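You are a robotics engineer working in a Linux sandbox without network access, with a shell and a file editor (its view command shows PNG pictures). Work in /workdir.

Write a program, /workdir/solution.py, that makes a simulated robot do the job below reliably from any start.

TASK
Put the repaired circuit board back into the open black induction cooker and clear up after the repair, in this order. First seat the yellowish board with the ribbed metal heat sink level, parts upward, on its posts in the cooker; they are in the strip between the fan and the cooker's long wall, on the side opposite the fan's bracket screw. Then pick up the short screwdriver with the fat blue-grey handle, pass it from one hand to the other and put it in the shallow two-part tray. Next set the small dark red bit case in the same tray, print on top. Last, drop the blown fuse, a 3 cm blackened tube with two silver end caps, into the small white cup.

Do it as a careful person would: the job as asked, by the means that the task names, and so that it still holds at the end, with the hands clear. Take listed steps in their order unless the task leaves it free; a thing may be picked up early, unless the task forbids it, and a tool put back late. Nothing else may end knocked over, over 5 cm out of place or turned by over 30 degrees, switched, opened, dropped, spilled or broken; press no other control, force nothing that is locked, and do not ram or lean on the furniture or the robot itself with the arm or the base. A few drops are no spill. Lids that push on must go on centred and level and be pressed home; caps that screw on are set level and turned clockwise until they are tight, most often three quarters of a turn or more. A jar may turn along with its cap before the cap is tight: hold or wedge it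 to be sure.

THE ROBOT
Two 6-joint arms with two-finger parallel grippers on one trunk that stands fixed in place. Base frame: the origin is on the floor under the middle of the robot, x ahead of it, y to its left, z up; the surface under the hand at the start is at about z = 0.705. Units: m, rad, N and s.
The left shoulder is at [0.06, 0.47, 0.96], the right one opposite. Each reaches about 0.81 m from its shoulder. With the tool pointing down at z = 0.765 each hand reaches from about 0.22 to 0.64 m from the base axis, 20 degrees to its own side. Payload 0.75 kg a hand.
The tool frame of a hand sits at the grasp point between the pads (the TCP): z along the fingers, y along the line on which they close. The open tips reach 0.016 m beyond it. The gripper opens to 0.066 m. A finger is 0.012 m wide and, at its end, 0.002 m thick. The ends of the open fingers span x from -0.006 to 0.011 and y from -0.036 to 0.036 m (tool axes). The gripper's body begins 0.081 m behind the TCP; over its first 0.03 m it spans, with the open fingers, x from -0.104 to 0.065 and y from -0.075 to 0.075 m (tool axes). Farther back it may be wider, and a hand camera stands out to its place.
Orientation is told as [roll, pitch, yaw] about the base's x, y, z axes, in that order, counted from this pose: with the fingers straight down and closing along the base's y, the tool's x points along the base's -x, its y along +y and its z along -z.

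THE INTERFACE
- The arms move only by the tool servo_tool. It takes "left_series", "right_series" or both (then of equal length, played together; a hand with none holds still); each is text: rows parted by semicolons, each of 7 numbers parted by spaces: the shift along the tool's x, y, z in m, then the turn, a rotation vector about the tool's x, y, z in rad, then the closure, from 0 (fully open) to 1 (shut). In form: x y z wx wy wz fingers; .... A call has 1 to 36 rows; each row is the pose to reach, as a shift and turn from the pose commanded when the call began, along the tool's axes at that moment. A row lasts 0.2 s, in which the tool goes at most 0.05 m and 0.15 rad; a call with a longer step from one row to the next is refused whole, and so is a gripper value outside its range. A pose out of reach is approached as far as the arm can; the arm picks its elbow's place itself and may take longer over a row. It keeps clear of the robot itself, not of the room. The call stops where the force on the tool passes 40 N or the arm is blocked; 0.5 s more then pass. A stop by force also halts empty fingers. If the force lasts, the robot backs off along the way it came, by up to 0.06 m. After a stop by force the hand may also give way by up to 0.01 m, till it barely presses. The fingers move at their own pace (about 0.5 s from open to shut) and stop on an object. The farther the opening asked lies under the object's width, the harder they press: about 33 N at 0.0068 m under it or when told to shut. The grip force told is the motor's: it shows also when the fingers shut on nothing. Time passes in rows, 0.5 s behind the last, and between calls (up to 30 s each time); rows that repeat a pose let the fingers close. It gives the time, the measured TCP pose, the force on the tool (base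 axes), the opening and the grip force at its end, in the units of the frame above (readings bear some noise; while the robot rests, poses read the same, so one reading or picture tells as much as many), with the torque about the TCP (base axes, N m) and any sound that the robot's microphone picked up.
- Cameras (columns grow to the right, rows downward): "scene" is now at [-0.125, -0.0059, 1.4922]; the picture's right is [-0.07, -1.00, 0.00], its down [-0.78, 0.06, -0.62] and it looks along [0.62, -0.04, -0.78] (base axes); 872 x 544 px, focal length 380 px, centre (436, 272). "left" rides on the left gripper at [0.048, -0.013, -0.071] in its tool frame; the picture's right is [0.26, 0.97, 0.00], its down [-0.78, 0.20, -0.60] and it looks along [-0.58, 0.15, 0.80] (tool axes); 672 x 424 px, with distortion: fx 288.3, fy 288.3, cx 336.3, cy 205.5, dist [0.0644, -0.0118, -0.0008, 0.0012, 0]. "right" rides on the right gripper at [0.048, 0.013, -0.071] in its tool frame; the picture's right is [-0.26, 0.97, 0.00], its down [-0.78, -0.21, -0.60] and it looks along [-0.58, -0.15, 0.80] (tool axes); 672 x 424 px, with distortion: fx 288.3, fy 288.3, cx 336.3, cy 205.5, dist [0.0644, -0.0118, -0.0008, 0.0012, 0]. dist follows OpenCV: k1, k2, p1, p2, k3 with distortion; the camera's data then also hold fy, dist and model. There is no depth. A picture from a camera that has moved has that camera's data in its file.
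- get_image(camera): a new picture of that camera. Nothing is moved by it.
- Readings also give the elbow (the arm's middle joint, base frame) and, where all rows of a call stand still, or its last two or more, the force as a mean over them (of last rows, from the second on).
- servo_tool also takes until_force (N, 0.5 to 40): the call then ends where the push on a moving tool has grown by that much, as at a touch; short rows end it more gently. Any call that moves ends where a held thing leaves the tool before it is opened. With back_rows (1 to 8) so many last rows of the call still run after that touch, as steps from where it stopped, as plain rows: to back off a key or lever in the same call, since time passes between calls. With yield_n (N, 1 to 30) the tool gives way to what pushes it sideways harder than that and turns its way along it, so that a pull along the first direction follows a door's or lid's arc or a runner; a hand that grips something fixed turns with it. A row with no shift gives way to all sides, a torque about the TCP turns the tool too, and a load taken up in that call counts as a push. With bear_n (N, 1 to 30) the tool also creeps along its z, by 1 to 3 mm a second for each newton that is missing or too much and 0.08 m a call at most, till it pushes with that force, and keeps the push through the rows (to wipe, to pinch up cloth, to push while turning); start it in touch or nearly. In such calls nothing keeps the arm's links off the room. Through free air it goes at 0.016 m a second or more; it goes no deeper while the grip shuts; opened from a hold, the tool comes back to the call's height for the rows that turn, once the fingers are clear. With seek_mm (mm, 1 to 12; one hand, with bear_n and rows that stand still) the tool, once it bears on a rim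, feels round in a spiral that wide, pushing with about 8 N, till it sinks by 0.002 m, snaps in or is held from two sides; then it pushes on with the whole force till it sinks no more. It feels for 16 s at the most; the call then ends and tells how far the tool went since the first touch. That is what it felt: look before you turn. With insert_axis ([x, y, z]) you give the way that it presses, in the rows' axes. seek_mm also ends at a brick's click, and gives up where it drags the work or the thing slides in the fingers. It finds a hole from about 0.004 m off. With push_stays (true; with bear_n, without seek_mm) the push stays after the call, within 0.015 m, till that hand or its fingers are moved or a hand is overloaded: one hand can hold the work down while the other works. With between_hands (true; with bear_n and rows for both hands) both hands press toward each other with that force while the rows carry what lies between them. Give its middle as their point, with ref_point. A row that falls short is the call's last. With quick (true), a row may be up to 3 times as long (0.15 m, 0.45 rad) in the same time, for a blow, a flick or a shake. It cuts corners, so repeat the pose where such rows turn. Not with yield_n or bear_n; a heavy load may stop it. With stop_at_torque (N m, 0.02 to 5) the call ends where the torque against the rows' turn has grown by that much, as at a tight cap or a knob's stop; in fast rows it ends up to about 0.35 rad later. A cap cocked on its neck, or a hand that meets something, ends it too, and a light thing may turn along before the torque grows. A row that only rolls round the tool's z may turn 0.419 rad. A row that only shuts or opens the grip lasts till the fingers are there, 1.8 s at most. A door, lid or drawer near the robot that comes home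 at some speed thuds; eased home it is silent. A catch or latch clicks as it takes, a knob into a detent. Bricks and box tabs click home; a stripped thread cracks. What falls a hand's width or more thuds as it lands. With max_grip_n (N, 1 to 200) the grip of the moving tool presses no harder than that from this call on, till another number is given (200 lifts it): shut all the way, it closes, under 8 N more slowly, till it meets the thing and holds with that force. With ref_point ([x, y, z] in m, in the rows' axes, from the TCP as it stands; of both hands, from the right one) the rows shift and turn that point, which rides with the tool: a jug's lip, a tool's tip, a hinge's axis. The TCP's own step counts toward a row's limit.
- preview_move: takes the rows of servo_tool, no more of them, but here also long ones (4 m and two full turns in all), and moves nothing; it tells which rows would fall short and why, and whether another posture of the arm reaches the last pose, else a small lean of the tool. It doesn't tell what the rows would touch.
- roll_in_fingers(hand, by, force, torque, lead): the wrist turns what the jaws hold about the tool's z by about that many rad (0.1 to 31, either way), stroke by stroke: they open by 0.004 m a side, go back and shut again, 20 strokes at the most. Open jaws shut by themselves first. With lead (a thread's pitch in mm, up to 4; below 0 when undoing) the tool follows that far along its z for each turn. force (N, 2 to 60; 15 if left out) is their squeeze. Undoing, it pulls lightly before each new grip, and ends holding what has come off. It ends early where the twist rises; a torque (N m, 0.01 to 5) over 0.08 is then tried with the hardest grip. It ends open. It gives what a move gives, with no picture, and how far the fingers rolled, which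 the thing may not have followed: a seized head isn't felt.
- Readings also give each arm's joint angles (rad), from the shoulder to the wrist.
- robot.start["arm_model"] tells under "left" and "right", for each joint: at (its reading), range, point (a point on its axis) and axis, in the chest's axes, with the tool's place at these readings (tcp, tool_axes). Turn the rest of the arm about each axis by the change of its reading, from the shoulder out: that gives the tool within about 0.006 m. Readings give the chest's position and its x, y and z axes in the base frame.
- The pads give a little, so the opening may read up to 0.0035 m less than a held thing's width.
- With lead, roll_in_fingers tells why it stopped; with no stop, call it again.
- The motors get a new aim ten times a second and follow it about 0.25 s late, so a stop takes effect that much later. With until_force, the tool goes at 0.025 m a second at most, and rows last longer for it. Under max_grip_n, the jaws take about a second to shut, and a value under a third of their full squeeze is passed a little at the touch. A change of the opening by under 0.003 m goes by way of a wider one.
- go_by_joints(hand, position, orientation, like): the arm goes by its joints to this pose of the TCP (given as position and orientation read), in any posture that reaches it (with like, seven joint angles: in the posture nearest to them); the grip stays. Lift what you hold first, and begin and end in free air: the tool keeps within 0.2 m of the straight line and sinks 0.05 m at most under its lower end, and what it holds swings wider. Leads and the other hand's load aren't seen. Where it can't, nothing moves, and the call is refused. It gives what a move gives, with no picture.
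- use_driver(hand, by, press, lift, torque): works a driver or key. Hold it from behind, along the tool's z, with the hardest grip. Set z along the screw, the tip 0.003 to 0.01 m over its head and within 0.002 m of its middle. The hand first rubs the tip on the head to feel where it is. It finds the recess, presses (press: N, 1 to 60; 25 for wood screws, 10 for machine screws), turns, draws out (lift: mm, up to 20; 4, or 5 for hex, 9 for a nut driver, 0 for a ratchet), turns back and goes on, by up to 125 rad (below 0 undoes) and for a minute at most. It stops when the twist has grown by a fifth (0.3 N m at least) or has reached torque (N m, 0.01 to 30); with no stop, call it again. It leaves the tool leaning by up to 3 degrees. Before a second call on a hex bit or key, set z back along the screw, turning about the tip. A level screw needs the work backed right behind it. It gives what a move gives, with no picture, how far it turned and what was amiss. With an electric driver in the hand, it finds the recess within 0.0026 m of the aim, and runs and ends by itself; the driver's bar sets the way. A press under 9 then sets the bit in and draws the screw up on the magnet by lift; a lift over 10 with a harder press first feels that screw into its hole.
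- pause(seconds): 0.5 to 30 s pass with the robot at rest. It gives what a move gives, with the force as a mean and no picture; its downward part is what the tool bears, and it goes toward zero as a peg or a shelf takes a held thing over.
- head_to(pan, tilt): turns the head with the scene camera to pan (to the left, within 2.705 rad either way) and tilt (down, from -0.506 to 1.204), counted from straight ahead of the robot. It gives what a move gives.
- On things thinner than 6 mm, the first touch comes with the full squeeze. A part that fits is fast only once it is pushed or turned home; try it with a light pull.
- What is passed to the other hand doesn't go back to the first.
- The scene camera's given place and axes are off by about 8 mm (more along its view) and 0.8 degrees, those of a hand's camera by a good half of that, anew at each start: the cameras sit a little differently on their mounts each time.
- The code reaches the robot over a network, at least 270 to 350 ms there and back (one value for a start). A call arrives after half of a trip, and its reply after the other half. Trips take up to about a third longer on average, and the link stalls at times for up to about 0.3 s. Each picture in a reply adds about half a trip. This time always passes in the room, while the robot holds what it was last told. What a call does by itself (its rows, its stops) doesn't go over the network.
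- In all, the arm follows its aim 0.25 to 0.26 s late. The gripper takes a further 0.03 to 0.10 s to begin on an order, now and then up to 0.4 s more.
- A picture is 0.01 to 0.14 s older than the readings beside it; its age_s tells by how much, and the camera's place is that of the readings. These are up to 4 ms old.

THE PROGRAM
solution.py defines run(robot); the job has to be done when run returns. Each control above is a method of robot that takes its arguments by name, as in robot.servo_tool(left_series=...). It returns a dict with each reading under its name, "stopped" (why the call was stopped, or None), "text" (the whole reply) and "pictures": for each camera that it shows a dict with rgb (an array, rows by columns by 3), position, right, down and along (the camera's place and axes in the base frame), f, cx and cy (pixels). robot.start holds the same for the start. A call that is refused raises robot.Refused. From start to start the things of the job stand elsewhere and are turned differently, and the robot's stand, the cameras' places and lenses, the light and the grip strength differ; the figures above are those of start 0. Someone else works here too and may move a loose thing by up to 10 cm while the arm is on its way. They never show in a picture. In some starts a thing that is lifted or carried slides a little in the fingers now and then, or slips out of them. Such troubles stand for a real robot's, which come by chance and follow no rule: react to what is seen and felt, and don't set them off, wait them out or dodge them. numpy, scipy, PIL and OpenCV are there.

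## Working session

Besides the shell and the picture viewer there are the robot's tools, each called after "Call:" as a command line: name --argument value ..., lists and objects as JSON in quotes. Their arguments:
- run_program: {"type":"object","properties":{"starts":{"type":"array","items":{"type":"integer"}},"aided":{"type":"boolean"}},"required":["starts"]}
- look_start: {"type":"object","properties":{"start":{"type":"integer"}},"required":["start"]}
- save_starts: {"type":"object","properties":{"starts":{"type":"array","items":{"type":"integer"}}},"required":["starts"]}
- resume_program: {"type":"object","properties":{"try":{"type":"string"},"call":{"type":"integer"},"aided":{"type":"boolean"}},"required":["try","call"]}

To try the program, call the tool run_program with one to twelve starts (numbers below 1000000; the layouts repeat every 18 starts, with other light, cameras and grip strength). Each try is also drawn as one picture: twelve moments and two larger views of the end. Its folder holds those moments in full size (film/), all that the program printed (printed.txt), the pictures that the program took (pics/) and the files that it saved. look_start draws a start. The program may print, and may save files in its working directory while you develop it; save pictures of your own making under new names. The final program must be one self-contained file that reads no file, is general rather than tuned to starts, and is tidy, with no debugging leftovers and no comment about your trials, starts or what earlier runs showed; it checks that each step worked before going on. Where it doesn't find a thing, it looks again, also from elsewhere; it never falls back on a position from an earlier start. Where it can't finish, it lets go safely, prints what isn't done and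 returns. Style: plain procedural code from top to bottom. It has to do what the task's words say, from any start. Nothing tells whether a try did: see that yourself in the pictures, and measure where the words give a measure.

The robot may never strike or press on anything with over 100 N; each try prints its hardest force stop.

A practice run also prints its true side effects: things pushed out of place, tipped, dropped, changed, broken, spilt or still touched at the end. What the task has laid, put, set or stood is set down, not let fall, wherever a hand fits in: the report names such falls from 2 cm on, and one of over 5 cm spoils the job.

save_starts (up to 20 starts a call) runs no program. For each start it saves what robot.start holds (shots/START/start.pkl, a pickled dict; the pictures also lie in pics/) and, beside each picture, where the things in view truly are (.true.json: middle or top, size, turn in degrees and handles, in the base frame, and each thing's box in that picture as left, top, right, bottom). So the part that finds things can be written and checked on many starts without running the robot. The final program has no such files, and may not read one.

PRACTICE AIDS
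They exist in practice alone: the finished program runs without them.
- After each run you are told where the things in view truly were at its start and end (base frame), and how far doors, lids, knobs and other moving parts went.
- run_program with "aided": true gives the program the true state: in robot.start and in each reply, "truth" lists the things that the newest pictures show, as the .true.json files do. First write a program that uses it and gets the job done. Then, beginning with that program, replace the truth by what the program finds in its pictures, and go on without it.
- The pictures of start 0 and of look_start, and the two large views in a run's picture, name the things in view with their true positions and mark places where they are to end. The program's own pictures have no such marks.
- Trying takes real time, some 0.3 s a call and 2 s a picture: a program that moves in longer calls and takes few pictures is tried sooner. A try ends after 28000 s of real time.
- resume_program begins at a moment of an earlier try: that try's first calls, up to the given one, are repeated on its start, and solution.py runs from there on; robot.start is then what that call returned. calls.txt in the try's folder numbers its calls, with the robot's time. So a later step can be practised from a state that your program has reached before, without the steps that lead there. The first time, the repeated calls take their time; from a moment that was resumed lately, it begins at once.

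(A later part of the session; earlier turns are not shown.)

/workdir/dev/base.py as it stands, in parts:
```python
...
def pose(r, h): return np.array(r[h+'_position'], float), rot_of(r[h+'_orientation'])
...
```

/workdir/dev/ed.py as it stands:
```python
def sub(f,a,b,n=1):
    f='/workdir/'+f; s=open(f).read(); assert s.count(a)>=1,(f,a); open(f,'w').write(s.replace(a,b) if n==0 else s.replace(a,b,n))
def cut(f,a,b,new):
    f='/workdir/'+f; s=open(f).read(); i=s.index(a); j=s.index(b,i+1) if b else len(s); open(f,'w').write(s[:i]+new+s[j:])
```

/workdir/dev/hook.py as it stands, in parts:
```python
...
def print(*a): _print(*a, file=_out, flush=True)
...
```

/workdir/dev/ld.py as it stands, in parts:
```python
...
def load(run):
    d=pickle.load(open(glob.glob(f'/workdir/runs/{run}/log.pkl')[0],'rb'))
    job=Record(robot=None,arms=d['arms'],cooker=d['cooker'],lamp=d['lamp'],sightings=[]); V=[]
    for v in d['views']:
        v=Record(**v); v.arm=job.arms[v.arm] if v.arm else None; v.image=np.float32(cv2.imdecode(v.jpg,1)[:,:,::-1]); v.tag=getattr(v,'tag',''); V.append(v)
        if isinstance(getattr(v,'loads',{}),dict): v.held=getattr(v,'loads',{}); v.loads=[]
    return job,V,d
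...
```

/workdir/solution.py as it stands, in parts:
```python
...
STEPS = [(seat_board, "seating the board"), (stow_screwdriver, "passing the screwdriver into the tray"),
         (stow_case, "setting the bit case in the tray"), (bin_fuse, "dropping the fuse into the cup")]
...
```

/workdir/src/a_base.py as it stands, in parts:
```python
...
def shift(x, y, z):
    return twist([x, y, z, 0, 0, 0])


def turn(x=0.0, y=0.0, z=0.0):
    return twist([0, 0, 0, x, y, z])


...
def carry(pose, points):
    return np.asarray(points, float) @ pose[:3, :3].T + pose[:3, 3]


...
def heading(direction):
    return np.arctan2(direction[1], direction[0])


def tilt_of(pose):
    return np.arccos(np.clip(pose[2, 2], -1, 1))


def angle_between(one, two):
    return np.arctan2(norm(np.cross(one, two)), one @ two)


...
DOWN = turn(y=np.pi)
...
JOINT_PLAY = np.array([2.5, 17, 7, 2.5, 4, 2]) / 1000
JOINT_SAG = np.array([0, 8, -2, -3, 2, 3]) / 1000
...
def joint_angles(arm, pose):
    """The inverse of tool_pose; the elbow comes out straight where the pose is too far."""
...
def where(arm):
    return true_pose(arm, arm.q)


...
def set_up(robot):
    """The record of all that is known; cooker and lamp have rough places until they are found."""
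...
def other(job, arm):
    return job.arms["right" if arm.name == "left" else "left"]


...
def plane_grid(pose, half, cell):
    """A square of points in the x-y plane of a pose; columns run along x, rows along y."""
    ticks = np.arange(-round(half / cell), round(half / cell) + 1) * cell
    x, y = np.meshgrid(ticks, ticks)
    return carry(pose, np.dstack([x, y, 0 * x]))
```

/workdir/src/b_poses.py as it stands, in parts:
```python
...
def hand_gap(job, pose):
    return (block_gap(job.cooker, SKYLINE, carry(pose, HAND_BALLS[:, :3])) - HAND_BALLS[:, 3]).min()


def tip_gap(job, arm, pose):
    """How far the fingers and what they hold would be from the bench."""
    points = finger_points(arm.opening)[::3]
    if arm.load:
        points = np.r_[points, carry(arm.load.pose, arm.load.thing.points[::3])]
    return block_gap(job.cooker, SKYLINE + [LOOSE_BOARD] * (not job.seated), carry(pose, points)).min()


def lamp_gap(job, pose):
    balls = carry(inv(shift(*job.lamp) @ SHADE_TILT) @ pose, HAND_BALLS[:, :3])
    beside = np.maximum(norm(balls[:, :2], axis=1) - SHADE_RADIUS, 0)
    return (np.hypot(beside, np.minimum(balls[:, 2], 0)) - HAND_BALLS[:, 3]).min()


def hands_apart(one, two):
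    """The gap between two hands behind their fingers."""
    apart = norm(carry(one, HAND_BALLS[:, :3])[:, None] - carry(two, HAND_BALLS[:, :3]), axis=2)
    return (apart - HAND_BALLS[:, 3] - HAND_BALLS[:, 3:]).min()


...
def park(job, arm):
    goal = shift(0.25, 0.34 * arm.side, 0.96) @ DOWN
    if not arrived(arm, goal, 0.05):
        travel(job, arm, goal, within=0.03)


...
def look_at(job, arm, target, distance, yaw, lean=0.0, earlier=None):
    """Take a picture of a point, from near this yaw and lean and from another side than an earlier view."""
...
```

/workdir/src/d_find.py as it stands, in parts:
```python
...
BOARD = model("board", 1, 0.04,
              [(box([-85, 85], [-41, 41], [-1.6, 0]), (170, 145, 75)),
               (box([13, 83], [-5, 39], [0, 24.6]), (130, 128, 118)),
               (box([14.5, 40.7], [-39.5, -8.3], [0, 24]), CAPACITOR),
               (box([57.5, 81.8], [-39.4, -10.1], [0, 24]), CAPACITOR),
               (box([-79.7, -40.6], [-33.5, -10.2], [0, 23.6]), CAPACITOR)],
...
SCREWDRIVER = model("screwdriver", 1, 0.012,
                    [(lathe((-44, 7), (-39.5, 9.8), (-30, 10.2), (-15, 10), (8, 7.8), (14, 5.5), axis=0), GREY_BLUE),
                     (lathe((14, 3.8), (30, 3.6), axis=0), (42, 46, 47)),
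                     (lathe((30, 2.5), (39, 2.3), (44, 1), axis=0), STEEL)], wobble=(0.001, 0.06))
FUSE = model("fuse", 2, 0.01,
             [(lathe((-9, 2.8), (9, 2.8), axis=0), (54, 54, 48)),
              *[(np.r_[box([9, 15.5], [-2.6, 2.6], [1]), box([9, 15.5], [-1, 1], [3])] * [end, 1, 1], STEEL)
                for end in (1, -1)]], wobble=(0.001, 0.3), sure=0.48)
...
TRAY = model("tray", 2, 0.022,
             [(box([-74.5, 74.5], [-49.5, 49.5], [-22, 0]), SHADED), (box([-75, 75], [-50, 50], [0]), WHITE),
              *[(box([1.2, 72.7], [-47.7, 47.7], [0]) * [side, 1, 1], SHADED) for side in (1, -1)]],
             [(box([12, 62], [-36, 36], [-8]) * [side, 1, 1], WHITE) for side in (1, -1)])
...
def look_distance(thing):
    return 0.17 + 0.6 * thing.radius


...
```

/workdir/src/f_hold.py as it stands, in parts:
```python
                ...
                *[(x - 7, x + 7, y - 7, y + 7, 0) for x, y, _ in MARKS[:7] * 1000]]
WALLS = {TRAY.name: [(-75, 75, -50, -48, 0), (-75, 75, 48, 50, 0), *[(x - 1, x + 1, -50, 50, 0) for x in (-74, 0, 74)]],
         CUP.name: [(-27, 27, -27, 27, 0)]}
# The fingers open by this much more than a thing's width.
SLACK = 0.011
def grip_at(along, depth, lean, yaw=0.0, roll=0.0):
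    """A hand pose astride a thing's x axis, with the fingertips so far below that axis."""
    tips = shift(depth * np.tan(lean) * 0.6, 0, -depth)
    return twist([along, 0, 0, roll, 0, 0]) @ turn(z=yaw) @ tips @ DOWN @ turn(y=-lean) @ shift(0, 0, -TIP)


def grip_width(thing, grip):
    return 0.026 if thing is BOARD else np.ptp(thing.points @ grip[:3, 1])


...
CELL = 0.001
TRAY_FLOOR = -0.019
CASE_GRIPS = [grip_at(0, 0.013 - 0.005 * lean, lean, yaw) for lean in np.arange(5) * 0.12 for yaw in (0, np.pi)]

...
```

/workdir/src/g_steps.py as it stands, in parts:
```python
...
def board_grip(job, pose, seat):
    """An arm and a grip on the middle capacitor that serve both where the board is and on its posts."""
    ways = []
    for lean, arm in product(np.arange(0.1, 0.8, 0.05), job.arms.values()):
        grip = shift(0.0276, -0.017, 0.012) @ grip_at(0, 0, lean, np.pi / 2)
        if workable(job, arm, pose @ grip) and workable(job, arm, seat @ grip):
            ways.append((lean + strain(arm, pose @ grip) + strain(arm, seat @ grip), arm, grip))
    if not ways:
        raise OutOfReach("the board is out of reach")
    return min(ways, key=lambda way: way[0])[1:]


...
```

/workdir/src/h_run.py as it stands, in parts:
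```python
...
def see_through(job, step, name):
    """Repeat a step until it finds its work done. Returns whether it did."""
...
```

```bash
cd /workdir; cat > /tmp/e.py <<'E'
exec(open('/workdir/dev/ed.py').read())
F='src/f_hold.py'; G='src/g_steps.py'
sub(F,'shift(depth * np.tan(lean) * 0.6, 0, -depth)','shift(depth * np.tan(lean), 0, -depth)')
sub(F,'CASE_GRIPS = [grip_at(0, 0.013 - 0.005 * lean, lean, yaw) for lean in np.arange(5) * 0.12 for yaw in (0, np.pi)]','''CASE_GRIPS = [shift(0, 0, -0.008) @ grip_at(0, 0.005 * (1 - lean), lean, yaw)
              for lean in np.arange(5) * 0.12 for yaw in (0, np.pi)]''')
sub(F,'''WALLS = {TRAY.name: [(-75, 75, -50, -48, 0), (-75, 75, 48, 50, 0), *[(x - 1, x + 1, -50, 50, 0) for x in (-74, 0, 74)]],
''','''WALLS = {TRAY.name: [(-75, 75, -50, -48, 0), (-75, 75, 48, 50, 0),
                     *[(x - 1, x + 1, -50, 50, 0) for x in (-74, 0, 74)]],
''')
sub(G,'shift(0.0276, -0.017, 0.012) @','shift(0.0276, -0.017, 0.012 + 0.005 * lean) @')
E
python /tmp/e.py; cat > dev/dry.py <<'E'
"""kinematic dry run on the true places of all layouts"""
exec(open('/workdir/dev/ld.py').read())
import json
class Refused(Exception): pass
class Bot:
    Refused=Refused
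def dry(s,lamp_dx=0):
    global job,T,send,take_view,sight,confirm,calibrate,feel_board,find_cooker,clutter,shows_print,fuse_in_cup,fits_near,log
    bot=Bot(); bot.start=pickle.load(open(f'/workdir/shots/{s}/start.pkl','rb')); T={}
    for f in glob.glob(f'/workdir/shots/{s}/pics/*.true.json'):
        for t in json.load(open(f))['things']: T[t['name']]=t
    c=np.array(T['cooker circuit board']['centre'])-[0.048,-0.113,0]; ck=shift(c[0]+.0046,c[1],.735)@turn(z=.035)
    P=lambda n,dz: shift(*T[n]['centre'])@shift(0,0,dz)@turn(z=np.radians(T[n]['yaw']))
    W={'tray':P('sorting tray',0.011),'cup':P('parts washing cup',0.025),'board':P('cooker circuit board',-.0117),'bit case':P('dark red bit case',0.008),
       'screwdriver':shift(c[0]-0.026,c[1]+0.134,0.717)@turn(z=np.radians(-88)),'fuse':shift(c[0]-0.02,c[1]+0.055,0.716)@turn(z=-1.5)@turn(y=-0.3)}
    log=Record(rows=0,worst={},tag='',out='%2d'%s,views=0); held={}
    def note(k,v):
        if v<log.worst.get(k,(9,''))[0]: log.worst[k]=(v,log.tag)
    def send(job,arm,poses,**o):
        trav=any(f.name=='travel' for f in __import__('traceback').extract_stack()[-3:])
        for i,p in enumerate(poses):
            if not o: arm.q=joint_angles(arm,p); arm.q=arm.q+arm.sag*0
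            h=where(arm); log.rows+=1
            if trav and 0<i<len(poses)-1: note('tip',tip_gap(job,arm,h))
            note('hand',hand_gap(job,h)); note('lamp',lamp_gap(job,h)); note('elbow',arm.q[2]/10); note('apart',hands_apart(h,where(other(job,arm))))
            if arm.load and arm.load.thing is not SCREWDRIVER: note('-'+arm.load.thing.name[:4],0.705-carry(h@arm.load.pose,arm.load.thing.points)[:,2].min())
        log.rows+=4; arm.command=poses[-1]; arm.opening=(1-arm.closure)*0.066
        if arm.load: W[arm.load.thing.name]=where(arm)@arm.load.pose; arm.opening=arm.load.least_opening+0.005
    def take_view(job,arm=None,of_load=False):
        log.views+=1; return Record(pose=where(arm)@arm.mount) if arm else None
    def sight(job,arm,thing,place,yaws):
        log.tag='look '+thing.name; p=W[thing.name]; a=look_at(job,arm,p[:3,3],look_distance(thing),yaws[0]); b=look_at(job,arm,p[:3,3],look_distance(thing),yaws[1],earlier=a); job.views=[a,b]
        note('par',angle_between(a.pose[:3,3]-p[:3,3],b.pose[:3,3]-p[:3,3])/10); log.tag=thing.name
        return p if thing in(BOARD,FUSE) else shift(*p[:3,3])@turn(z=heading(p[:3,0]))
    def confirm(*a): log.views+=1; return True
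    def calibrate(*a): return 3
    def feel_board(*a): log.views+=1
    def fits_near(job,thing,*a): return [(1,W[thing.name])]
    def find_cooker(job):
        for a in job.arms.values(): park(job,a)
        job.lamp=np.r_[c[:2]+[0.207+lamp_dx,-0.305],1.001]; job.scene=None; log.tag='survey'; return ck
    def clutter(views,plane,half,bg):
        g=plane_grid(plane,half,CELL); l=carry(inv(W['screwdriver']),g); return (abs(l[...,0])<0.044)&(norm(l[...,1:],axis=2)<0.012)
    def shows_print(job): return True
    def fuse_in_cup(job,arm):
        cup=W['cup'][:3,3]; v=look_at(job,arm,cup-[0,0,0.02],0.2,-2.6*arm.side,lean=0.4); log.out+=' steep %.2f'%angle_between(v.pose[:3,3]-cup,np.array([0,0,1.])); return True
    job=set_up(bot); job.board_arm=job.arms['right']
    for a in job.arms.values(): a.sag*=0
    for step,name in [(get_bearings,'b')]+STEPS: see_through(job,step,name)
    print(log.out,'| %.0fs %dv'%(log.rows*0.2,log.views),' '.join('%s %.0f(%s)'%(k,v*1e3,t[:9]) for k,(v,t) in log.worst.items()),flush=True)
JOINT_PLAY*=0; JOINT_SAG*=0
_th,_sd=take_hold,set_down
def take_hold(job,arm,thing,grip,resting):
    global set_fingers
    sf=set_fingers; set_fingers=lambda job,arm,*a,**k:(setattr(arm,'opening',grip_width(thing,grip)),setattr(arm,'closure',1))
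    _th(job,arm,thing,grip,resting); set_fingers=sf; log.out+=' %s:%s%.2f'%(thing.name[:2],arm.name[0],tilt_of(where(arm)@DOWN))
def set_down(job,arm,goal):
    p=inv(job.last_seen['tray'])@goal@arm.load.pose; log.out+='[%.0f %.0f y%.0f t%.2f]'%(*p[:2,3]*1e3,np.degrees(heading(p[:3,0])),tilt_of(goal@DOWN)); _sd(job,arm,goal)
for s in eval(sys.argv[1]): dry(s,float(sys.argv[2]))
E
(timeout 570 python dev/dry.py "range(0,9)" 0 > /tmp/f.txt 2>&1 &  timeout 570 python dev/dry.py "range(9,18)" 0 > /tmp/h.txt 2>&1; wait); cat /tmp/f.txt /tmp/h.txt
```

```text
 0 bo:r0.40 sc:l0.00 sc:r1.15[41 2 y60 t0.15] bi:r0.12[-37 -6 y60 t0.12] fu:l0.00 steep 0.25 | 253s 48v hand 11(screwdriv) lamp 25(look scre) elbow 95(survey) apart 99(screwdriv) tip 16(screwdriv) par 45(look tray) -boar -60(board) -bit  -50(tray) -fuse -80(fuse)
 1 bo:l0.30 sc:l0.00 sc:r1.17[-41 -4 y-120 t0.33] bi:r0.24[37 -2 y70 t0.24] fu:l0.00 steep 0.25 | 267s 48v hand 11(screwdriv) lamp 25(look tray) elbow 95(survey) apart 99() tip 16(screwdriv) par 41(look cup) -boar -60(board) -bit  -55(tray) -fuse -83(fuse)
 2 bo:r0.65 sc:l0.00 sc:r1.15[-41 2 y120 t0.15] bi:r0.36[39 8 y-70 t0.36] fu:l0.00 steep 0.25 | 261s 48v hand 11(screwdriv) lamp 28(look bit ) elbow 87(tray) apart 99(screwdriv) tip 15(screwdriv) par 45(look scre) -boar -60(board) -bit  -46(tray) -fuse -78(fuse)
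 3 bo:r0.65 sc:l0.00 sc:r1.15[33 -2 y-120 t0.15] bi:r0.00[-37 -6 y60 t0.00] fu:l0.00 steep 0.25 | 264s 48v hand 11(screwdriv) lamp 25(screwdriv) elbow 94(board) apart 99(screwdriv) tip 15(screwdriv) par 45(look bit ) -boar -60(board) -bit  -51(tray) -fuse -78(fuse)
 4 bo:r0.65 sc:l0.00 sc:r1.16[47 -2 y-70 t0.47] bi:r0.24[-37 4 y-0 t0.24] fu:l0.00 steep 0.25 | 258s 48v hand 11(screwdriv) lamp 15(screwdriv) elbow 82(screwdriv) apart 85() tip 14(screwdriv) par 44(look bit ) -boar -60(board) -bit  -50(tray) -fuse -78(fuse)
 5 bo:l0.55 sc:l0.00 sc:r1.15[41 2 y60 t0.15] bi:r0.24[-37 -8 y-90 t0.24] fu:l0.00 steep 0.25 | 265s 48v hand 11(screwdriv) lamp 21(screwdriv) elbow 95(tray) apart 99(screwdriv) tip 15(screwdriv) par 44(look cup) -boar -60(board) -bit  -48(tray) -fuse -80(fuse)
 6 bo:r0.60 sc:l0.00 sc:r1.15[41 2 y60 t0.15] bi:r0.12[-37 -6 y60 t0.12] fu:l0.15 steep 0.60 | 257s 48v hand 11(screwdriv) lamp 26(look tray) elbow 87(fuse) apart 99(screwdriv) tip 15(screwdriv) par 42(look cup) -boar -60(board) -bit  -50(tray) -fuse -70(fuse)
 7 bo:r0.35 sc:l0.00 sc:r1.15[-41 2 y120 t0.15] bi:r0.12[37 -8 y90 t0.27] fu:l0.00 steep 0.40 | 251s 48v hand 11(screwdriv) lamp 27(look tray) elbow 92(fuse) apart 99(screwdriv) tip 15(screwdriv) par 42(look tray) -boar -60(board) -bit  -47(tray) -fuse -84(fuse)
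Not done: seating the board, because the board is out of reach.
 8 sc:l0.00 sc:r1.15[-41 -2 y-120 t0.15] bi:r0.24[39 2 y120 t0.24] fu:l0.00 steep 0.53 | 230s 41v hand 11(screwdriv) lamp 30(look scre) elbow 78(tray) apart 99(screwdriv) tip 2(tray) par 39(look tray) -bit  -131(tray) -fuse -88(fuse)
 9 bo:r0.35 sc:l0.00 sc:r1.15[-33 -2 y-60 t0.15] bi:r0.00[37 8 y60 t0.00] fu:l0.00 steep 0.53 | 256s 48v hand 11(screwdriv) lamp 27(look tray) elbow 95(survey) apart 99(screwdriv) tip 15(screwdriv) par 40(look scre) -boar -60(board) -bit  -51(tray) -fuse -73(fuse)
10 bo:l0.30 sc:l0.00 sc:r1.15[41 2 y60 t0.15] bi:r0.12[-37 -6 y60 t0.12] fu:l0.00 steep 0.25 | 263s 48v hand 11(screwdriv) lamp 25(look scre) elbow 95(survey) apart 99(screwdriv) tip 16(screwdriv) par 43(look boar) -boar -60(board) -bit  -50(tray) -fuse -80(fuse)
11 bo:r0.35 sc:l0.00 sc:r1.15[-41 2 y120 t0.15] bi:r0.48[41 6 y-70 t0.48] fu:l0.00 steep 0.35 | 268s 48v hand 11(screwdriv) lamp 25(look tray) elbow 94(fuse) apart 99(screwdriv) tip 15(screwdriv) par 42(look cup) -boar -60(board) -bit  -87(tray) -fuse -83(fuse)
12 bo:r0.65 sc:l0.00 sc:r1.17[41 -2 y-70 t0.33] bi:r0.24[-35 -6 y120 t0.24] fu:l0.00 steep 0.25 | 263s 48v hand 11(screwdriv) lamp 25(look scre) elbow 77(screwdriv) apart 84() tip 15(screwdriv) par 45(look scre) -boar -60(board) -bit  -49(tray) -fuse -78(fuse)
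13 bo:l0.30 sc:l0.00 sc:r1.15[-41 2 y120 t0.15] bi:r0.36[39 8 y-70 t0.36] fu:l0.00 steep 0.25 | 269s 48v hand 11(screwdriv) lamp 26(look tray) elbow 94(tray) apart 99(screwdriv) tip 16(screwdriv) par 43(look boar) -boar -60(board) -bit  -50(tray) -fuse -80(fuse)
14 bo:r0.40 sc:l0.00 sc:r1.15[41 -2 y-60 t0.15] bi:r0.24[-37 -2 y-80 t0.24] fu:l0.00 steep 0.25 | 250s 48v hand 11(screwdriv) lamp 28(look bit ) elbow 95(survey) apart 99(screwdriv) tip 16(screwdriv) par 42(look tray) -boar -60(board) -bit  -48(tray) -fuse -84(fuse)
15 bo:l0.30 sc:l0.00 sc:r1.15[33 2 y120 t0.15] bi:r0.24[-39 2 y120 t0.24] fu:l0.00 steep 0.25 | 266s 48v hand 11(screwdriv) lamp 25(tray) elbow 95(survey) apart 99(screwdriv) tip 16(screwdriv) par 43(look boar) -boar -60(board) -bit  -48(tray) -fuse -80(fuse)
16 bo:r0.35 sc:l0.00 sc:r1.15[-33 -2 y-60 t0.15] bi:r0.00[37 8 y60 t0.00] fu:l0.00 steep 0.40 | 262s 48v hand 11(screwdriv) lamp 27(look scre) elbow 92(fuse) apart 99(screwdriv) tip 15(screwdriv) par 40(look scre) -boar -60(board) -bit  -51(tray) -fuse -84(fuse)
17 bo:l0.55 sc:l0.00 sc:r1.17[41 4 y60 t0.33] bi:r0.24[-37 -8 y90 t0.24] fu:l0.00 steep 0.25 | 270s 48v hand 11(screwdriv) lamp 26(look tray) elbow 82(tray) apart 103(screwdriv) tip 15(screwdriv) par 42(look tray) -boar -60(board) -bit  -50(tray) -fuse -80(fuse)
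```

```bash
cd /workdir; ls; wc -l src/*.py; cat src/a_base.py
```

```text
dev
pics
runs
shots
solution.py
src
src_old
start0
  350 src/a_base.py
  158 src/b_poses.py
  106 src/c_calib.py
  263 src/d_find.py
  110 src/e_look.py
  217 src/f_hold.py
  205 src/g_steps.py
   52 src/h_run.py
 1461 total
"""Seat the circuit board in the cooker, then put away screwdriver, bit case and fuse.

The arms' readings are some degrees off, so each arm first calibrates itself on the
cooker's brass screw bosses. Things are found by matching simple solid models to the
pictures. Poses are 4 x 4 matrices in the base frame; units are m, rad and N.
"""
from itertools import product
from types import SimpleNamespace as Record

import cv2
import numpy as np
from numpy.linalg import inv, norm
from scipy.optimize import least_squares
from scipy.spatial import ConvexHull
from scipy.spatial.transform import Rotation


class Trouble(Exception):
    """A step cannot be carried on as planned."""


class OutOfReach(Trouble):
    """No pose of the arm serves the purpose."""


class Setback(Trouble):
    """A thing has been moved, missed or lost; its step is taken up again."""


# ---------------------------------------------------------------- geometry

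def twist(six):
    """Pose from a shift and a rotation vector."""
    pose = np.eye(4)
    pose[:3, 3] = six[:3]
    pose[:3, :3] = cv2.Rodrigues(np.array(six[3:], float))[0]
    return pose


def shift(x, y, z):
    return twist([x, y, z, 0, 0, 0])


def turn(x=0.0, y=0.0, z=0.0):
    return twist([0, 0, 0, x, y, z])


def step_to(start, end):
    """Shift and rotation vector from one pose to another, in the axes of the first."""
    change = inv(start) @ end
    return np.r_[change[:3, 3], Rotation.from_matrix(change[:3, :3]).as_rotvec()]


def carry(pose, points):
    return np.asarray(points, float) @ pose[:3, :3].T + pose[:3, 3]


def placed(pose, position):
    """The same axes at another position."""
    return shift(*(position - pose[:3, 3])) @ pose


def raised(pose, height):
    return shift(0, 0, height) @ pose


def heading(direction):
    return np.arctan2(direction[1], direction[0])


def tilt_of(pose):
    return np.arccos(np.clip(pose[2, 2], -1, 1))


def angle_between(one, two):
    return np.arctan2(norm(np.cross(one, two)), one @ two)


def box(xs, ys, zs):
    """Corners of a box or rectangle, given in mm."""
    return np.array(list(product(xs, ys, zs)), float) / 1000


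def solid(corners, margin):
    """Bounding planes of a convex body, grown by a margin."""
    planes = np.unique(ConvexHull(corners).equations.round(6), axis=0)
    return planes - [0, 0, 0, margin]


def block_gap(frame, blocks, points):
    """How far points are from blocks (x from, x to, y from, y to, top; mm in a frame). Negative inside."""
    x, y, z = np.moveaxis(carry(inv(frame), points), -1, 0)[..., None]
    x_from, x_to, y_from, y_to, top = np.transpose(blocks) / 1000
    beyond = np.stack([np.maximum(x_from - x, x - x_to), np.maximum(y_from - y, y - y_to), z - top])
    return (norm(np.maximum(beyond, 0), axis=0) + np.minimum(beyond.max(0), 0)).min(-1)


def hidden(points, eye, planes):
    """Which points lie in or behind a convex body, as seen from the eye."""
    at_point = points @ planes[:, :3].T + planes[:, 3]
    rise = planes[:, :3] @ eye + planes[:, 3] - at_point
    crossing = -at_point / np.where(rise == 0, 1e-12, rise)
    enter = np.where(rise < 0, crossing, 0).max(-1)
    leave = np.where(rise >= 0, crossing, 1).min(-1)
    return np.maximum(enter, 0) < np.minimum(leave, 1)


# ---------------------------------------------------------------- the arms

TABLE_HEIGHT, BOSS_HEIGHT = 0.705, 0.735
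SIDES = {"left": 1, "right": -1}
DOWN = turn(y=np.pi)
FULL_OPENING = 0.066
TIP = 0.016
UPPER_ARM, FOREARM, HAND = np.array([0.06, 0, 0.3]), 0.3, 0.2
JOINT_LOW = np.array([-3.0, -1.7, 0.62, -2.9, 0.2, -2.9])
JOINT_HIGH = np.array([3.0, 1.18, 2.9, 2.9, 2.1, 2.9])
# Friction lets each joint rest this far to either side of its mean sag.
JOINT_PLAY = np.array([2.5, 17, 7, 2.5, 4, 2]) / 1000
JOINT_SAG = np.array([0, 8, -2, -3, 2, 3]) / 1000
# Likely size of an arm's errors: joint zeros, camera shift and turn, shoulder place.
ARM_ERROR = np.r_[15, 15, 15, 50, 50, 25, [4] * 3, [9] * 3, [8] * 3] / 1000
FINGER = [np.r_[box([-4.5, 7.5], [0.5, 2.5], [16]), box([-19, 22], [1, 19], [-40])],
          box([-26, 26], [1, 26], [-39, -66])]
GRIPPER_BODY = box([-104, 65], [-75, 75], [-66, -150])


def tool_pose(arm, q):
    """Where the tool of a faultless arm is at these joint angles."""
    elbow = shift(*arm.shoulder) @ turn(z=q[0]) @ turn(y=q[1]) @ shift(*UPPER_ARM)
    wrist = elbow @ turn(y=q[2]) @ shift(0, 0, FOREARM) @ turn(z=q[3]) @ turn(y=q[4])
    return wrist @ twist([0, 0, HAND, 0, 0, q[5]])


def joint_angles(arm, pose):
    """The inverse of tool_pose; the elbow comes out straight where the pose is too far."""
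    wrist = pose[:3, 3] - HAND * pose[:3, 2] - arm.shoulder
    span, upper = norm(wrist), norm(UPPER_ARM)
    crank = np.arctan2(UPPER_ARM[0], UPPER_ARM[2])
    at_shoulder = np.arccos(np.clip((span**2 + upper**2 - FOREARM**2) / (2 * span * upper), -1, 1))
    at_elbow = np.arccos(np.clip((span**2 - upper**2 - FOREARM**2) / (2 * upper * FOREARM), -1, 1))
    q = [heading(wrist), np.arccos(wrist[2] / span) - at_shoulder - crank, at_elbow + crank]
    rest = inv(turn(z=q[0]) @ turn(y=q[1] + q[2])) @ pose
    return np.r_[q, heading(rest[:3, 2]), tilt_of(rest), np.arctan2(rest[2, 1], -rest[2, 0])]


def true_pose(arm, q, error=None):
    """Where the tool really is when the joints read q."""
    error = arm.error if error is None else error
    return shift(*error[12:]) @ tool_pose(arm, q + error[:6])


def joints_for(arm, pose):
    """What the joints read when the tool really is at this pose."""
    return joint_angles(arm, shift(*-arm.error[12:]) @ pose) - arm.error[:6]


def where(arm):
    return true_pose(arm, arm.q)


def read_pose(reading, hand):
    roll, pitch, yaw = reading[hand + "_orientation"]
    return shift(*reading[hand + "_position"]) @ turn(z=yaw) @ turn(y=pitch) @ turn(x=roll) @ DOWN


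def camera_pose(picture):
    pose = shift(*picture["position"])
    pose[:3, :3] = np.transpose([picture["right"], picture["down"], picture["along"]])
    return pose


def take_reading(job, reading):
    for hand, arm in job.arms.items():
        arm.q = joint_angles(arm, read_pose(reading, hand))
        arm.opening = reading[hand + "_opening"]
        if reading["stopped"]:
            arm.command = read_pose(reading, hand)


def set_up(robot):
    """The record of all that is known; cooker and lamp have rough places until they are found."""
    job = Record(robot=robot, arms={}, cooker=shift(0.45, 0.05, BOSS_HEIGHT), lamp=np.array([2.0, 0, 2.0]),
                 last_seen={}, seated=False, passed=False)
    for hand, side in SIDES.items():
        pose = read_pose(robot.start, hand)
        job.arms[hand] = Record(
            name=hand, side=side, shoulder=np.array([0.06, 0.47 * side, 0.96]),
            mount=inv(pose) @ camera_pose(robot.start["pictures"][hand]),
            error=np.zeros(len(ARM_ERROR)), command=pose, sag=JOINT_SAG.copy(), closure=0.0, load=None)
    take_reading(job, robot.start)
    return job


def other(job, arm):
    return job.arms["right" if arm.name == "left" else "left"]


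# ---------------------------------------------------------------- moving

def check_loads(job):
    for arm in job.arms.values():
        if arm.load and arm.opening < arm.load.least_opening:
            thing, arm.load = arm.load.thing, None
            job.last_seen[thing.name] = shift(*where(arm)[:2, 3], thing.level)
            raise Setback(f"the {thing.name} slipped out of the {arm.name} hand")


def send(job, arm, poses, **options):
    """Command the poses one after another. Returns why the arm stopped, or None."""
    rows = []
    for start, end in zip([arm.command] + poses, poses):
        step = step_to(start, end)
        parts = int(max(norm(step[:3]) / 0.045, norm(step[3:]) / 0.14)) + 1
        rows += [start @ twist(step * (k + 1) / parts) for k in range(parts)]
    for first in range(0, len(rows), 36):
        batch = rows[first:first + 36]
        text = ";".join(" ".join(f"{v:.5f}" for v in [*step_to(arm.command, row), arm.closure])
                        for row in batch)
        reading = job.robot.servo_tool(**{arm.name + "_series": text}, **options)
        arm.command = batch[-1]
        take_reading(job, reading)
        check_loads(job)
        if reading["stopped"]:
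            return reading["stopped"]
    return None


def follow(job, arm, path, free=True):
    """Lead the joints along a path, each command running ahead by the joint's friction."""
    start, poses = arm.q, []
    last, command = start, joint_angles(arm, arm.command)
    for q in path:
        way = np.sign(q - last) * (abs(q - last) > 0.0012)
        command = np.where(way == 0, command, q - arm.sag + way * JOINT_PLAY)
        last = np.where(way == 0, last, q)
        poses.append(tool_pose(arm, command))
    stopped = send(job, arm, poses)
    if free and not stopped:
        lag = arm.q - command
        slid = (arm.q - start) * way > 0.004
        sag = np.where(slid, lag + way * JOINT_PLAY, np.clip(arm.sag, lag - JOINT_PLAY, lag + JOINT_PLAY))
        arm.sag = np.clip(arm.sag + 0.6 * (sag - arm.sag), JOINT_SAG - 0.025, JOINT_SAG + 0.025)
    return stopped


def path_to(arm, goal, pace):
    """Joint angles for each row of a straight move; pace is the tool's way in one row."""
    start = where(arm)
    step = step_to(start, goal)
    rows = int(max(norm(step[:3]), abs(joints_for(arm, goal) - arm.q).max() / 5) / pace) + 1
    return [joints_for(arm, start @ twist(step * (k + 1) / rows)) for k in range(rows)]


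def arrived(arm, goal, within):
    miss = step_to(where(arm), goal)
    return norm(miss[:3]) < within and norm(miss[3:]) < 0.008 + 4 * within


def move(job, arm, goal, within=0.006, pace=0.022):
    """Bring the tool straight to the goal, and correct until it is close enough."""
    stops = 0
    for _ in range(6):
        stops += bool(follow(job, arm, path_to(arm, goal, pace)))
        if stops > 2:
            raise Setback(f"the {arm.name} arm was stopped on its way")
        if arrived(arm, goal, within):
            return


def set_fingers(job, arm, opening, force=200):
    arm.closure = float(np.clip(1 - opening / FULL_OPENING, 0, 1))
    send(job, arm, [arm.command] * 5, max_grip_n=force)


def touch_down(job, arm, goal):
    """A short slow move that may end in touch, and so is not corrected."""
    follow(job, arm, path_to(arm, goal, 0.003), free=False)


# ---------------------------------------------------------------- pictures

def hand_solids(pose, opening, with_body):
    parts = [(part + [0, opening / 2, 0]) * [1, side, 1] for part in FINGER for side in (1, -1)]
    return [solid(carry(pose, part), 0.002) for part in parts + [GRIPPER_BODY] * with_body]


def take_view(job, arm=None, of_load=False):
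    """A picture from a hand's camera, or from the scene camera, of what is held or else past it."""
    name = arm.name if arm else "scene"
    picture = job.robot.get_image(camera=name)["pictures"][name]
    view = Record(arm=arm, image=np.float32(picture["rgb"]), pose=camera_pose(picture),
                  focal=np.array([picture["f"], picture.get("fy", picture["f"])]),
                  centre=np.array([picture["cx"], picture["cy"]]),
                  distortion=picture.get("dist", np.zeros(5)),
                  hands=[(each, each.q, each.opening) for each in job.arms.values()],
                  loads=[solid(carry(where(each) @ each.load.pose, each.load.thing.points), 0.003)
                         for each in job.arms.values() if each.load and not of_load])
    if arm:
        view.q = joint_angles(arm, view.pose @ inv(arm.mount))
    aim_view(view)
    return view


def eye_pose(arm, q, error=None):
    error = arm.error if error is None else error
    return true_pose(arm, q, error) @ twist(error[6:12]) @ arm.mount


def aim_view(view):
    """Give a view its calibrated pose and the hands that stand in its way."""
    if view.arm:
        view.pose = eye_pose(view.arm, view.q)
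    view.blockers = view.loads + [part for arm, q, opening in view.hands
                                  for part in hand_solids(true_pose(arm, q), opening, arm is not view.arm)]


def to_pixels(view, local):
    """Pixels of points given in the camera's axes."""
    k1, k2, p1, p2 = view.distortion[:4]
    flat = np.clip(local[..., :2] / np.maximum(local[..., 2:], 1e-4), -1.7, 1.7)
    x, y = flat[..., 0], flat[..., 1]
    r = x * x + y * y
    radial = 1 + k1 * r + k2 * r * r
    bent = np.stack([x * radial + 2 * p1 * x * y + p2 * (r + 2 * x * x),
                     y * radial + 2 * p2 * x * y + p1 * (r + 2 * y * y)], -1)
    return bent * view.focal + view.centre


def project(view, points):
    return to_pixels(view, carry(inv(view.pose), points))


def visible(view, points):
    pixels = project(view, points)
    seen = ((pixels > 3) & (pixels < np.array(view.image.shape[1::-1]) - 4)).all(-1)
    for planes in view.blockers:
        seen[seen] = ~hidden(points[seen], view.pose[:3, 3], planes)
    return seen


def sample(image, pixels):
    return cv2.remap(image, np.float32(pixels), None, cv2.INTER_LINEAR, borderMode=cv2.BORDER_REPLICATE)


def plane_grid(pose, half, cell):
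    """A square of points in the x-y plane of a pose; columns run along x, rows along y."""
    ticks = np.arange(-round(half / cell), round(half / cell) + 1) * cell
    x, y = np.meshgrid(ticks, ticks)
    return carry(pose, np.dstack([x, y, 0 * x]))
```

```bash
cd /workdir; cat src/b_poses.py
```

```text
# ---------------------------------------------------------------- choosing poses

# Balls (x, y, z, radius in the tool's axes) that cover the hand behind its fingers.
HAND_BALLS = np.array([[-85, 0, -108, 32], [0, 55, -100, 28], [0, -55, -100, 28], [45, 0, -88, 24],
                       [0, 0, -145, 48], [0, 0, -200, 45]]) / 1000
# The lamp's shade hangs askew; its place is the middle of its rim.
SHADE_RADIUS, SHADE_TILT = 0.095, turn(x=0.31)
# How high things stand on the bench, as blocks in the cooker's frame: the work area, the cooker, the strip
# behind it, the clutter at both sides, and the boxes stacked at the back.
SKYLINE = [(-999, 999, -999, 999, -7), (-145, 145, -188, 188, 6), (145, 999, -150, 999, 20),
           (-999, 999, 210, 999, 50), (-999, 999, -999, -375, 14), (120, 999, -999, -390, 45),
           (235, 999, -150, 999, 92), (235, 999, 135, 999, 115), (0, 999, 280, 999, 145)]
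LOOSE_BOARD = (-145, 160, -230, 60, 37)
# Lines of sight in the tool's axes: between open fingers, and beside what the left hand holds.
BETWEEN_FINGERS, BESIDE_LOAD = np.array([-0.40, 0, 0.92]), np.array([-0.15, 0.55, 0.82])


def hand_axes(yaw, forward=0.0, sideways=0.0):
    """Fingers down, turned by yaw, then leaning ahead and to the robot's right."""
    return turn(x=-sideways, y=-forward) @ turn(z=yaw) @ DOWN


def finger_points(opening):
    """Points along the edges of the fingers' ends, in the tool's axes."""
    edges = np.linspace(FINGER[0][:4], FINGER[0][4:], 15)[:11].reshape(-1, 3) + [0, opening / 2, 0]
    return np.r_[edges, edges * [1, -1, 1]]


def hand_gap(job, pose):
    return (block_gap(job.cooker, SKYLINE, carry(pose, HAND_BALLS[:, :3])) - HAND_BALLS[:, 3]).min()


def tip_gap(job, arm, pose):
    """How far the fingers and what they hold would be from the bench."""
    points = finger_points(arm.opening)[::3]
    if arm.load:
        points = np.r_[points, carry(arm.load.pose, arm.load.thing.points[::3])]
    return block_gap(job.cooker, SKYLINE + [LOOSE_BOARD] * (not job.seated), carry(pose, points)).min()


def lamp_gap(job, pose):
    balls = carry(inv(shift(*job.lamp) @ SHADE_TILT) @ pose, HAND_BALLS[:, :3])
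    beside = np.maximum(norm(balls[:, :2], axis=1) - SHADE_RADIUS, 0)
    return (np.hypot(beside, np.minimum(balls[:, 2], 0)) - HAND_BALLS[:, 3]).min()


def hands_apart(one, two):
    """The gap between two hands behind their fingers."""
    apart = norm(carry(one, HAND_BALLS[:, :3])[:, None] - carry(two, HAND_BALLS[:, :3]), axis=2)
    return (apart - HAND_BALLS[:, 3] - HAND_BALLS[:, 3:]).min()


def feasible(job, arm, pose, margin=0.012):
    """Whether the arm can take this pose with its hand clear of bench and lamp."""
    q = joints_for(arm, pose)
    return ((JOINT_LOW < q) & (q < JOINT_HIGH)).all() and hand_gap(job, pose) > margin and lamp_gap(job, pose) > 0.025


def strain(arm, pose):
    """Grows as the elbow straightens, where the joints' friction reads as a large force."""
    return 5 * max(1.05 - joints_for(arm, pose)[2], 0)**2


def route(job, arm, goal):
    """Joint angles along the flattest arc that keeps hand and load clear of bench, lamp and other hand."""
    direct = [true_pose(arm, q) for q in np.linspace(arm.q, joints_for(arm, goal), 17)]
    bulge = np.sin(np.linspace(0, np.pi, 17)).round(6)**0.6
    other_hand = where(other(job, arm))
    least, best = np.inf, None
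    for back, up in sorted(product([0, 0.025, 0.06, 0.1], [0, 0.01, 0.025, 0.05, 0.08, 0.12]), key=sum):
        cost, path = back + up, []
        if cost > least:
            break
        for pose, share in zip(direct, bulge):
            path.append(np.clip(joints_for(arm, shift(-back * share, 0, up * share) @ pose), JOINT_LOW, JOINT_HIGH))
            pose = true_pose(arm, path[-1])
            gaps = np.array([tip_gap(job, arm, pose) - (0.018 if arm.load else 0.028), hand_gap(job, pose) - 0.025,
                             lamp_gap(job, pose) - 0.035, hands_apart(pose, other_hand) - 0.035])
            cost += 300 * (np.minimum(gaps, 0)**2).sum() + 0.2 * max(0.9 - path[-1][2], 0)**2
        if cost < least:
            least, best = cost, np.array(path)
    places = np.array([true_pose(arm, q)[:3, 3] for q in best])
    ways = np.maximum(norm(np.diff(places, axis=0), axis=1), abs(np.diff(best, axis=0)).max(1) / 5)
    rows = np.r_[0, np.cumsum(ways)] / 0.024
    ticks = np.linspace(0, rows[-1], int(rows[-1]) + 2)[1:]
    return np.transpose([np.interp(ticks, rows, angles) for angles in best.T])


def travel(job, arm, goal, within=0.02):
    """Go to a pose through free air."""
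    for _ in range(4):
        if not follow(job, arm, route(job, arm, goal)) or arrived(arm, goal, 0.02):
            break
    else:
        raise Setback(f"the {arm.name} arm was stopped on its way")
    if not arrived(arm, goal, within):
        move(job, arm, goal, within)


def park(job, arm):
    goal = shift(0.25, 0.34 * arm.side, 0.96) @ DOWN
    if not arrived(arm, goal, 0.05):
        travel(job, arm, goal, within=0.03)


def look_pose(arm, target, axes, distance):
    """The pose with these axes from which the camera sees the target past fingers and load."""
    sight = BESIDE_LOAD * [1, arm.side, 1] if arm.load else BETWEEN_FINGERS
    return placed(axes, target - carry(axes, arm.mount[:3, 3] + distance * sight))


def look_at(job, arm, target, distance, yaw, lean=0.0, earlier=None):
    """Take a picture of a point, from near this yaw and lean and from another side than an earlier view."""
    choices = np.array(list(product(np.arange(-8, 9) * 0.3, np.arange(-1, 6) * 0.15, np.arange(-4, 5) * 0.15,
                                    [0, 0.03, 0.07])))
    costs = (choices - [0, lean, 0, 0])**2 @ [0.1, 1, 1, 50]
    least, best = np.inf, None
    for k in np.argsort(costs, kind="stable"):
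        if costs[k] > least:
            break
        swing, forward, sideways, further = choices[k]
        pose = look_pose(arm, target, hand_axes(yaw + swing, forward, sideways), distance + further)
        if (feasible(job, arm, pose, margin=0.04) and tip_gap(job, arm, pose) > 0.035
                and hands_apart(pose, where(other(job, arm))) > 0.05):
            cost = costs[k] + strain(arm, pose)
            if earlier:
                cost += 1.5 * max(0.4 - angle_between((pose @ arm.mount)[:3, 3] - target,
                                                      earlier.pose[:3, 3] - target), 0)
            if cost < least:
                least, best = cost, pose
    if best is None:
        raise OutOfReach(f"the {arm.name} hand cannot look there")
    travel(job, arm, best)
    return take_view(job, arm)


def drawn_in(arm, pose):
    """The pose, moved toward the shoulder where it is too far."""
    wrist = pose[:3, 3] - HAND * pose[:3, 2] - arm.shoulder
    excess = max(norm(wrist) - 0.56, 0)
    return shift(*(-excess * wrist[:2] / norm(wrist[:2])), 0) @ pose


# Calibration looks of the left hand (mirrored for the right one):
# x and y of the point on the cooker, then yaw, lean ahead and lean sideways.
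SURVEY = [(-0.1, 0.1, -1.5, 0.1, -0.1), (0.05, -0.1, -2.2, 0.4, -0.5), (-0.1, -0.05, -1.5, 0.3, 0.3),
          (-0.05, 0.15, -0.7, 0.1, 0.4), (-0.05, 0.1, -0.1, 0.5, -0.1), (0.05, -0.05, 0.5, 0.0, 0.5),
          (-0.05, -0.05, 0.8, -0.2, 0.6)]


def survey_poses(job, arm):
    for x, y, yaw, forward, sideways in SURVEY:
        axes = hand_axes(yaw * arm.side, forward, sideways * arm.side)
        pose = drawn_in(arm, look_pose(arm, job.cooker[:3, 3] + [x, y * arm.side, 0], axes, 0.26))
        if feasible(job, arm, pose, margin=0.04) and tip_gap(job, arm, pose) > 0.035:
            yield pose
```

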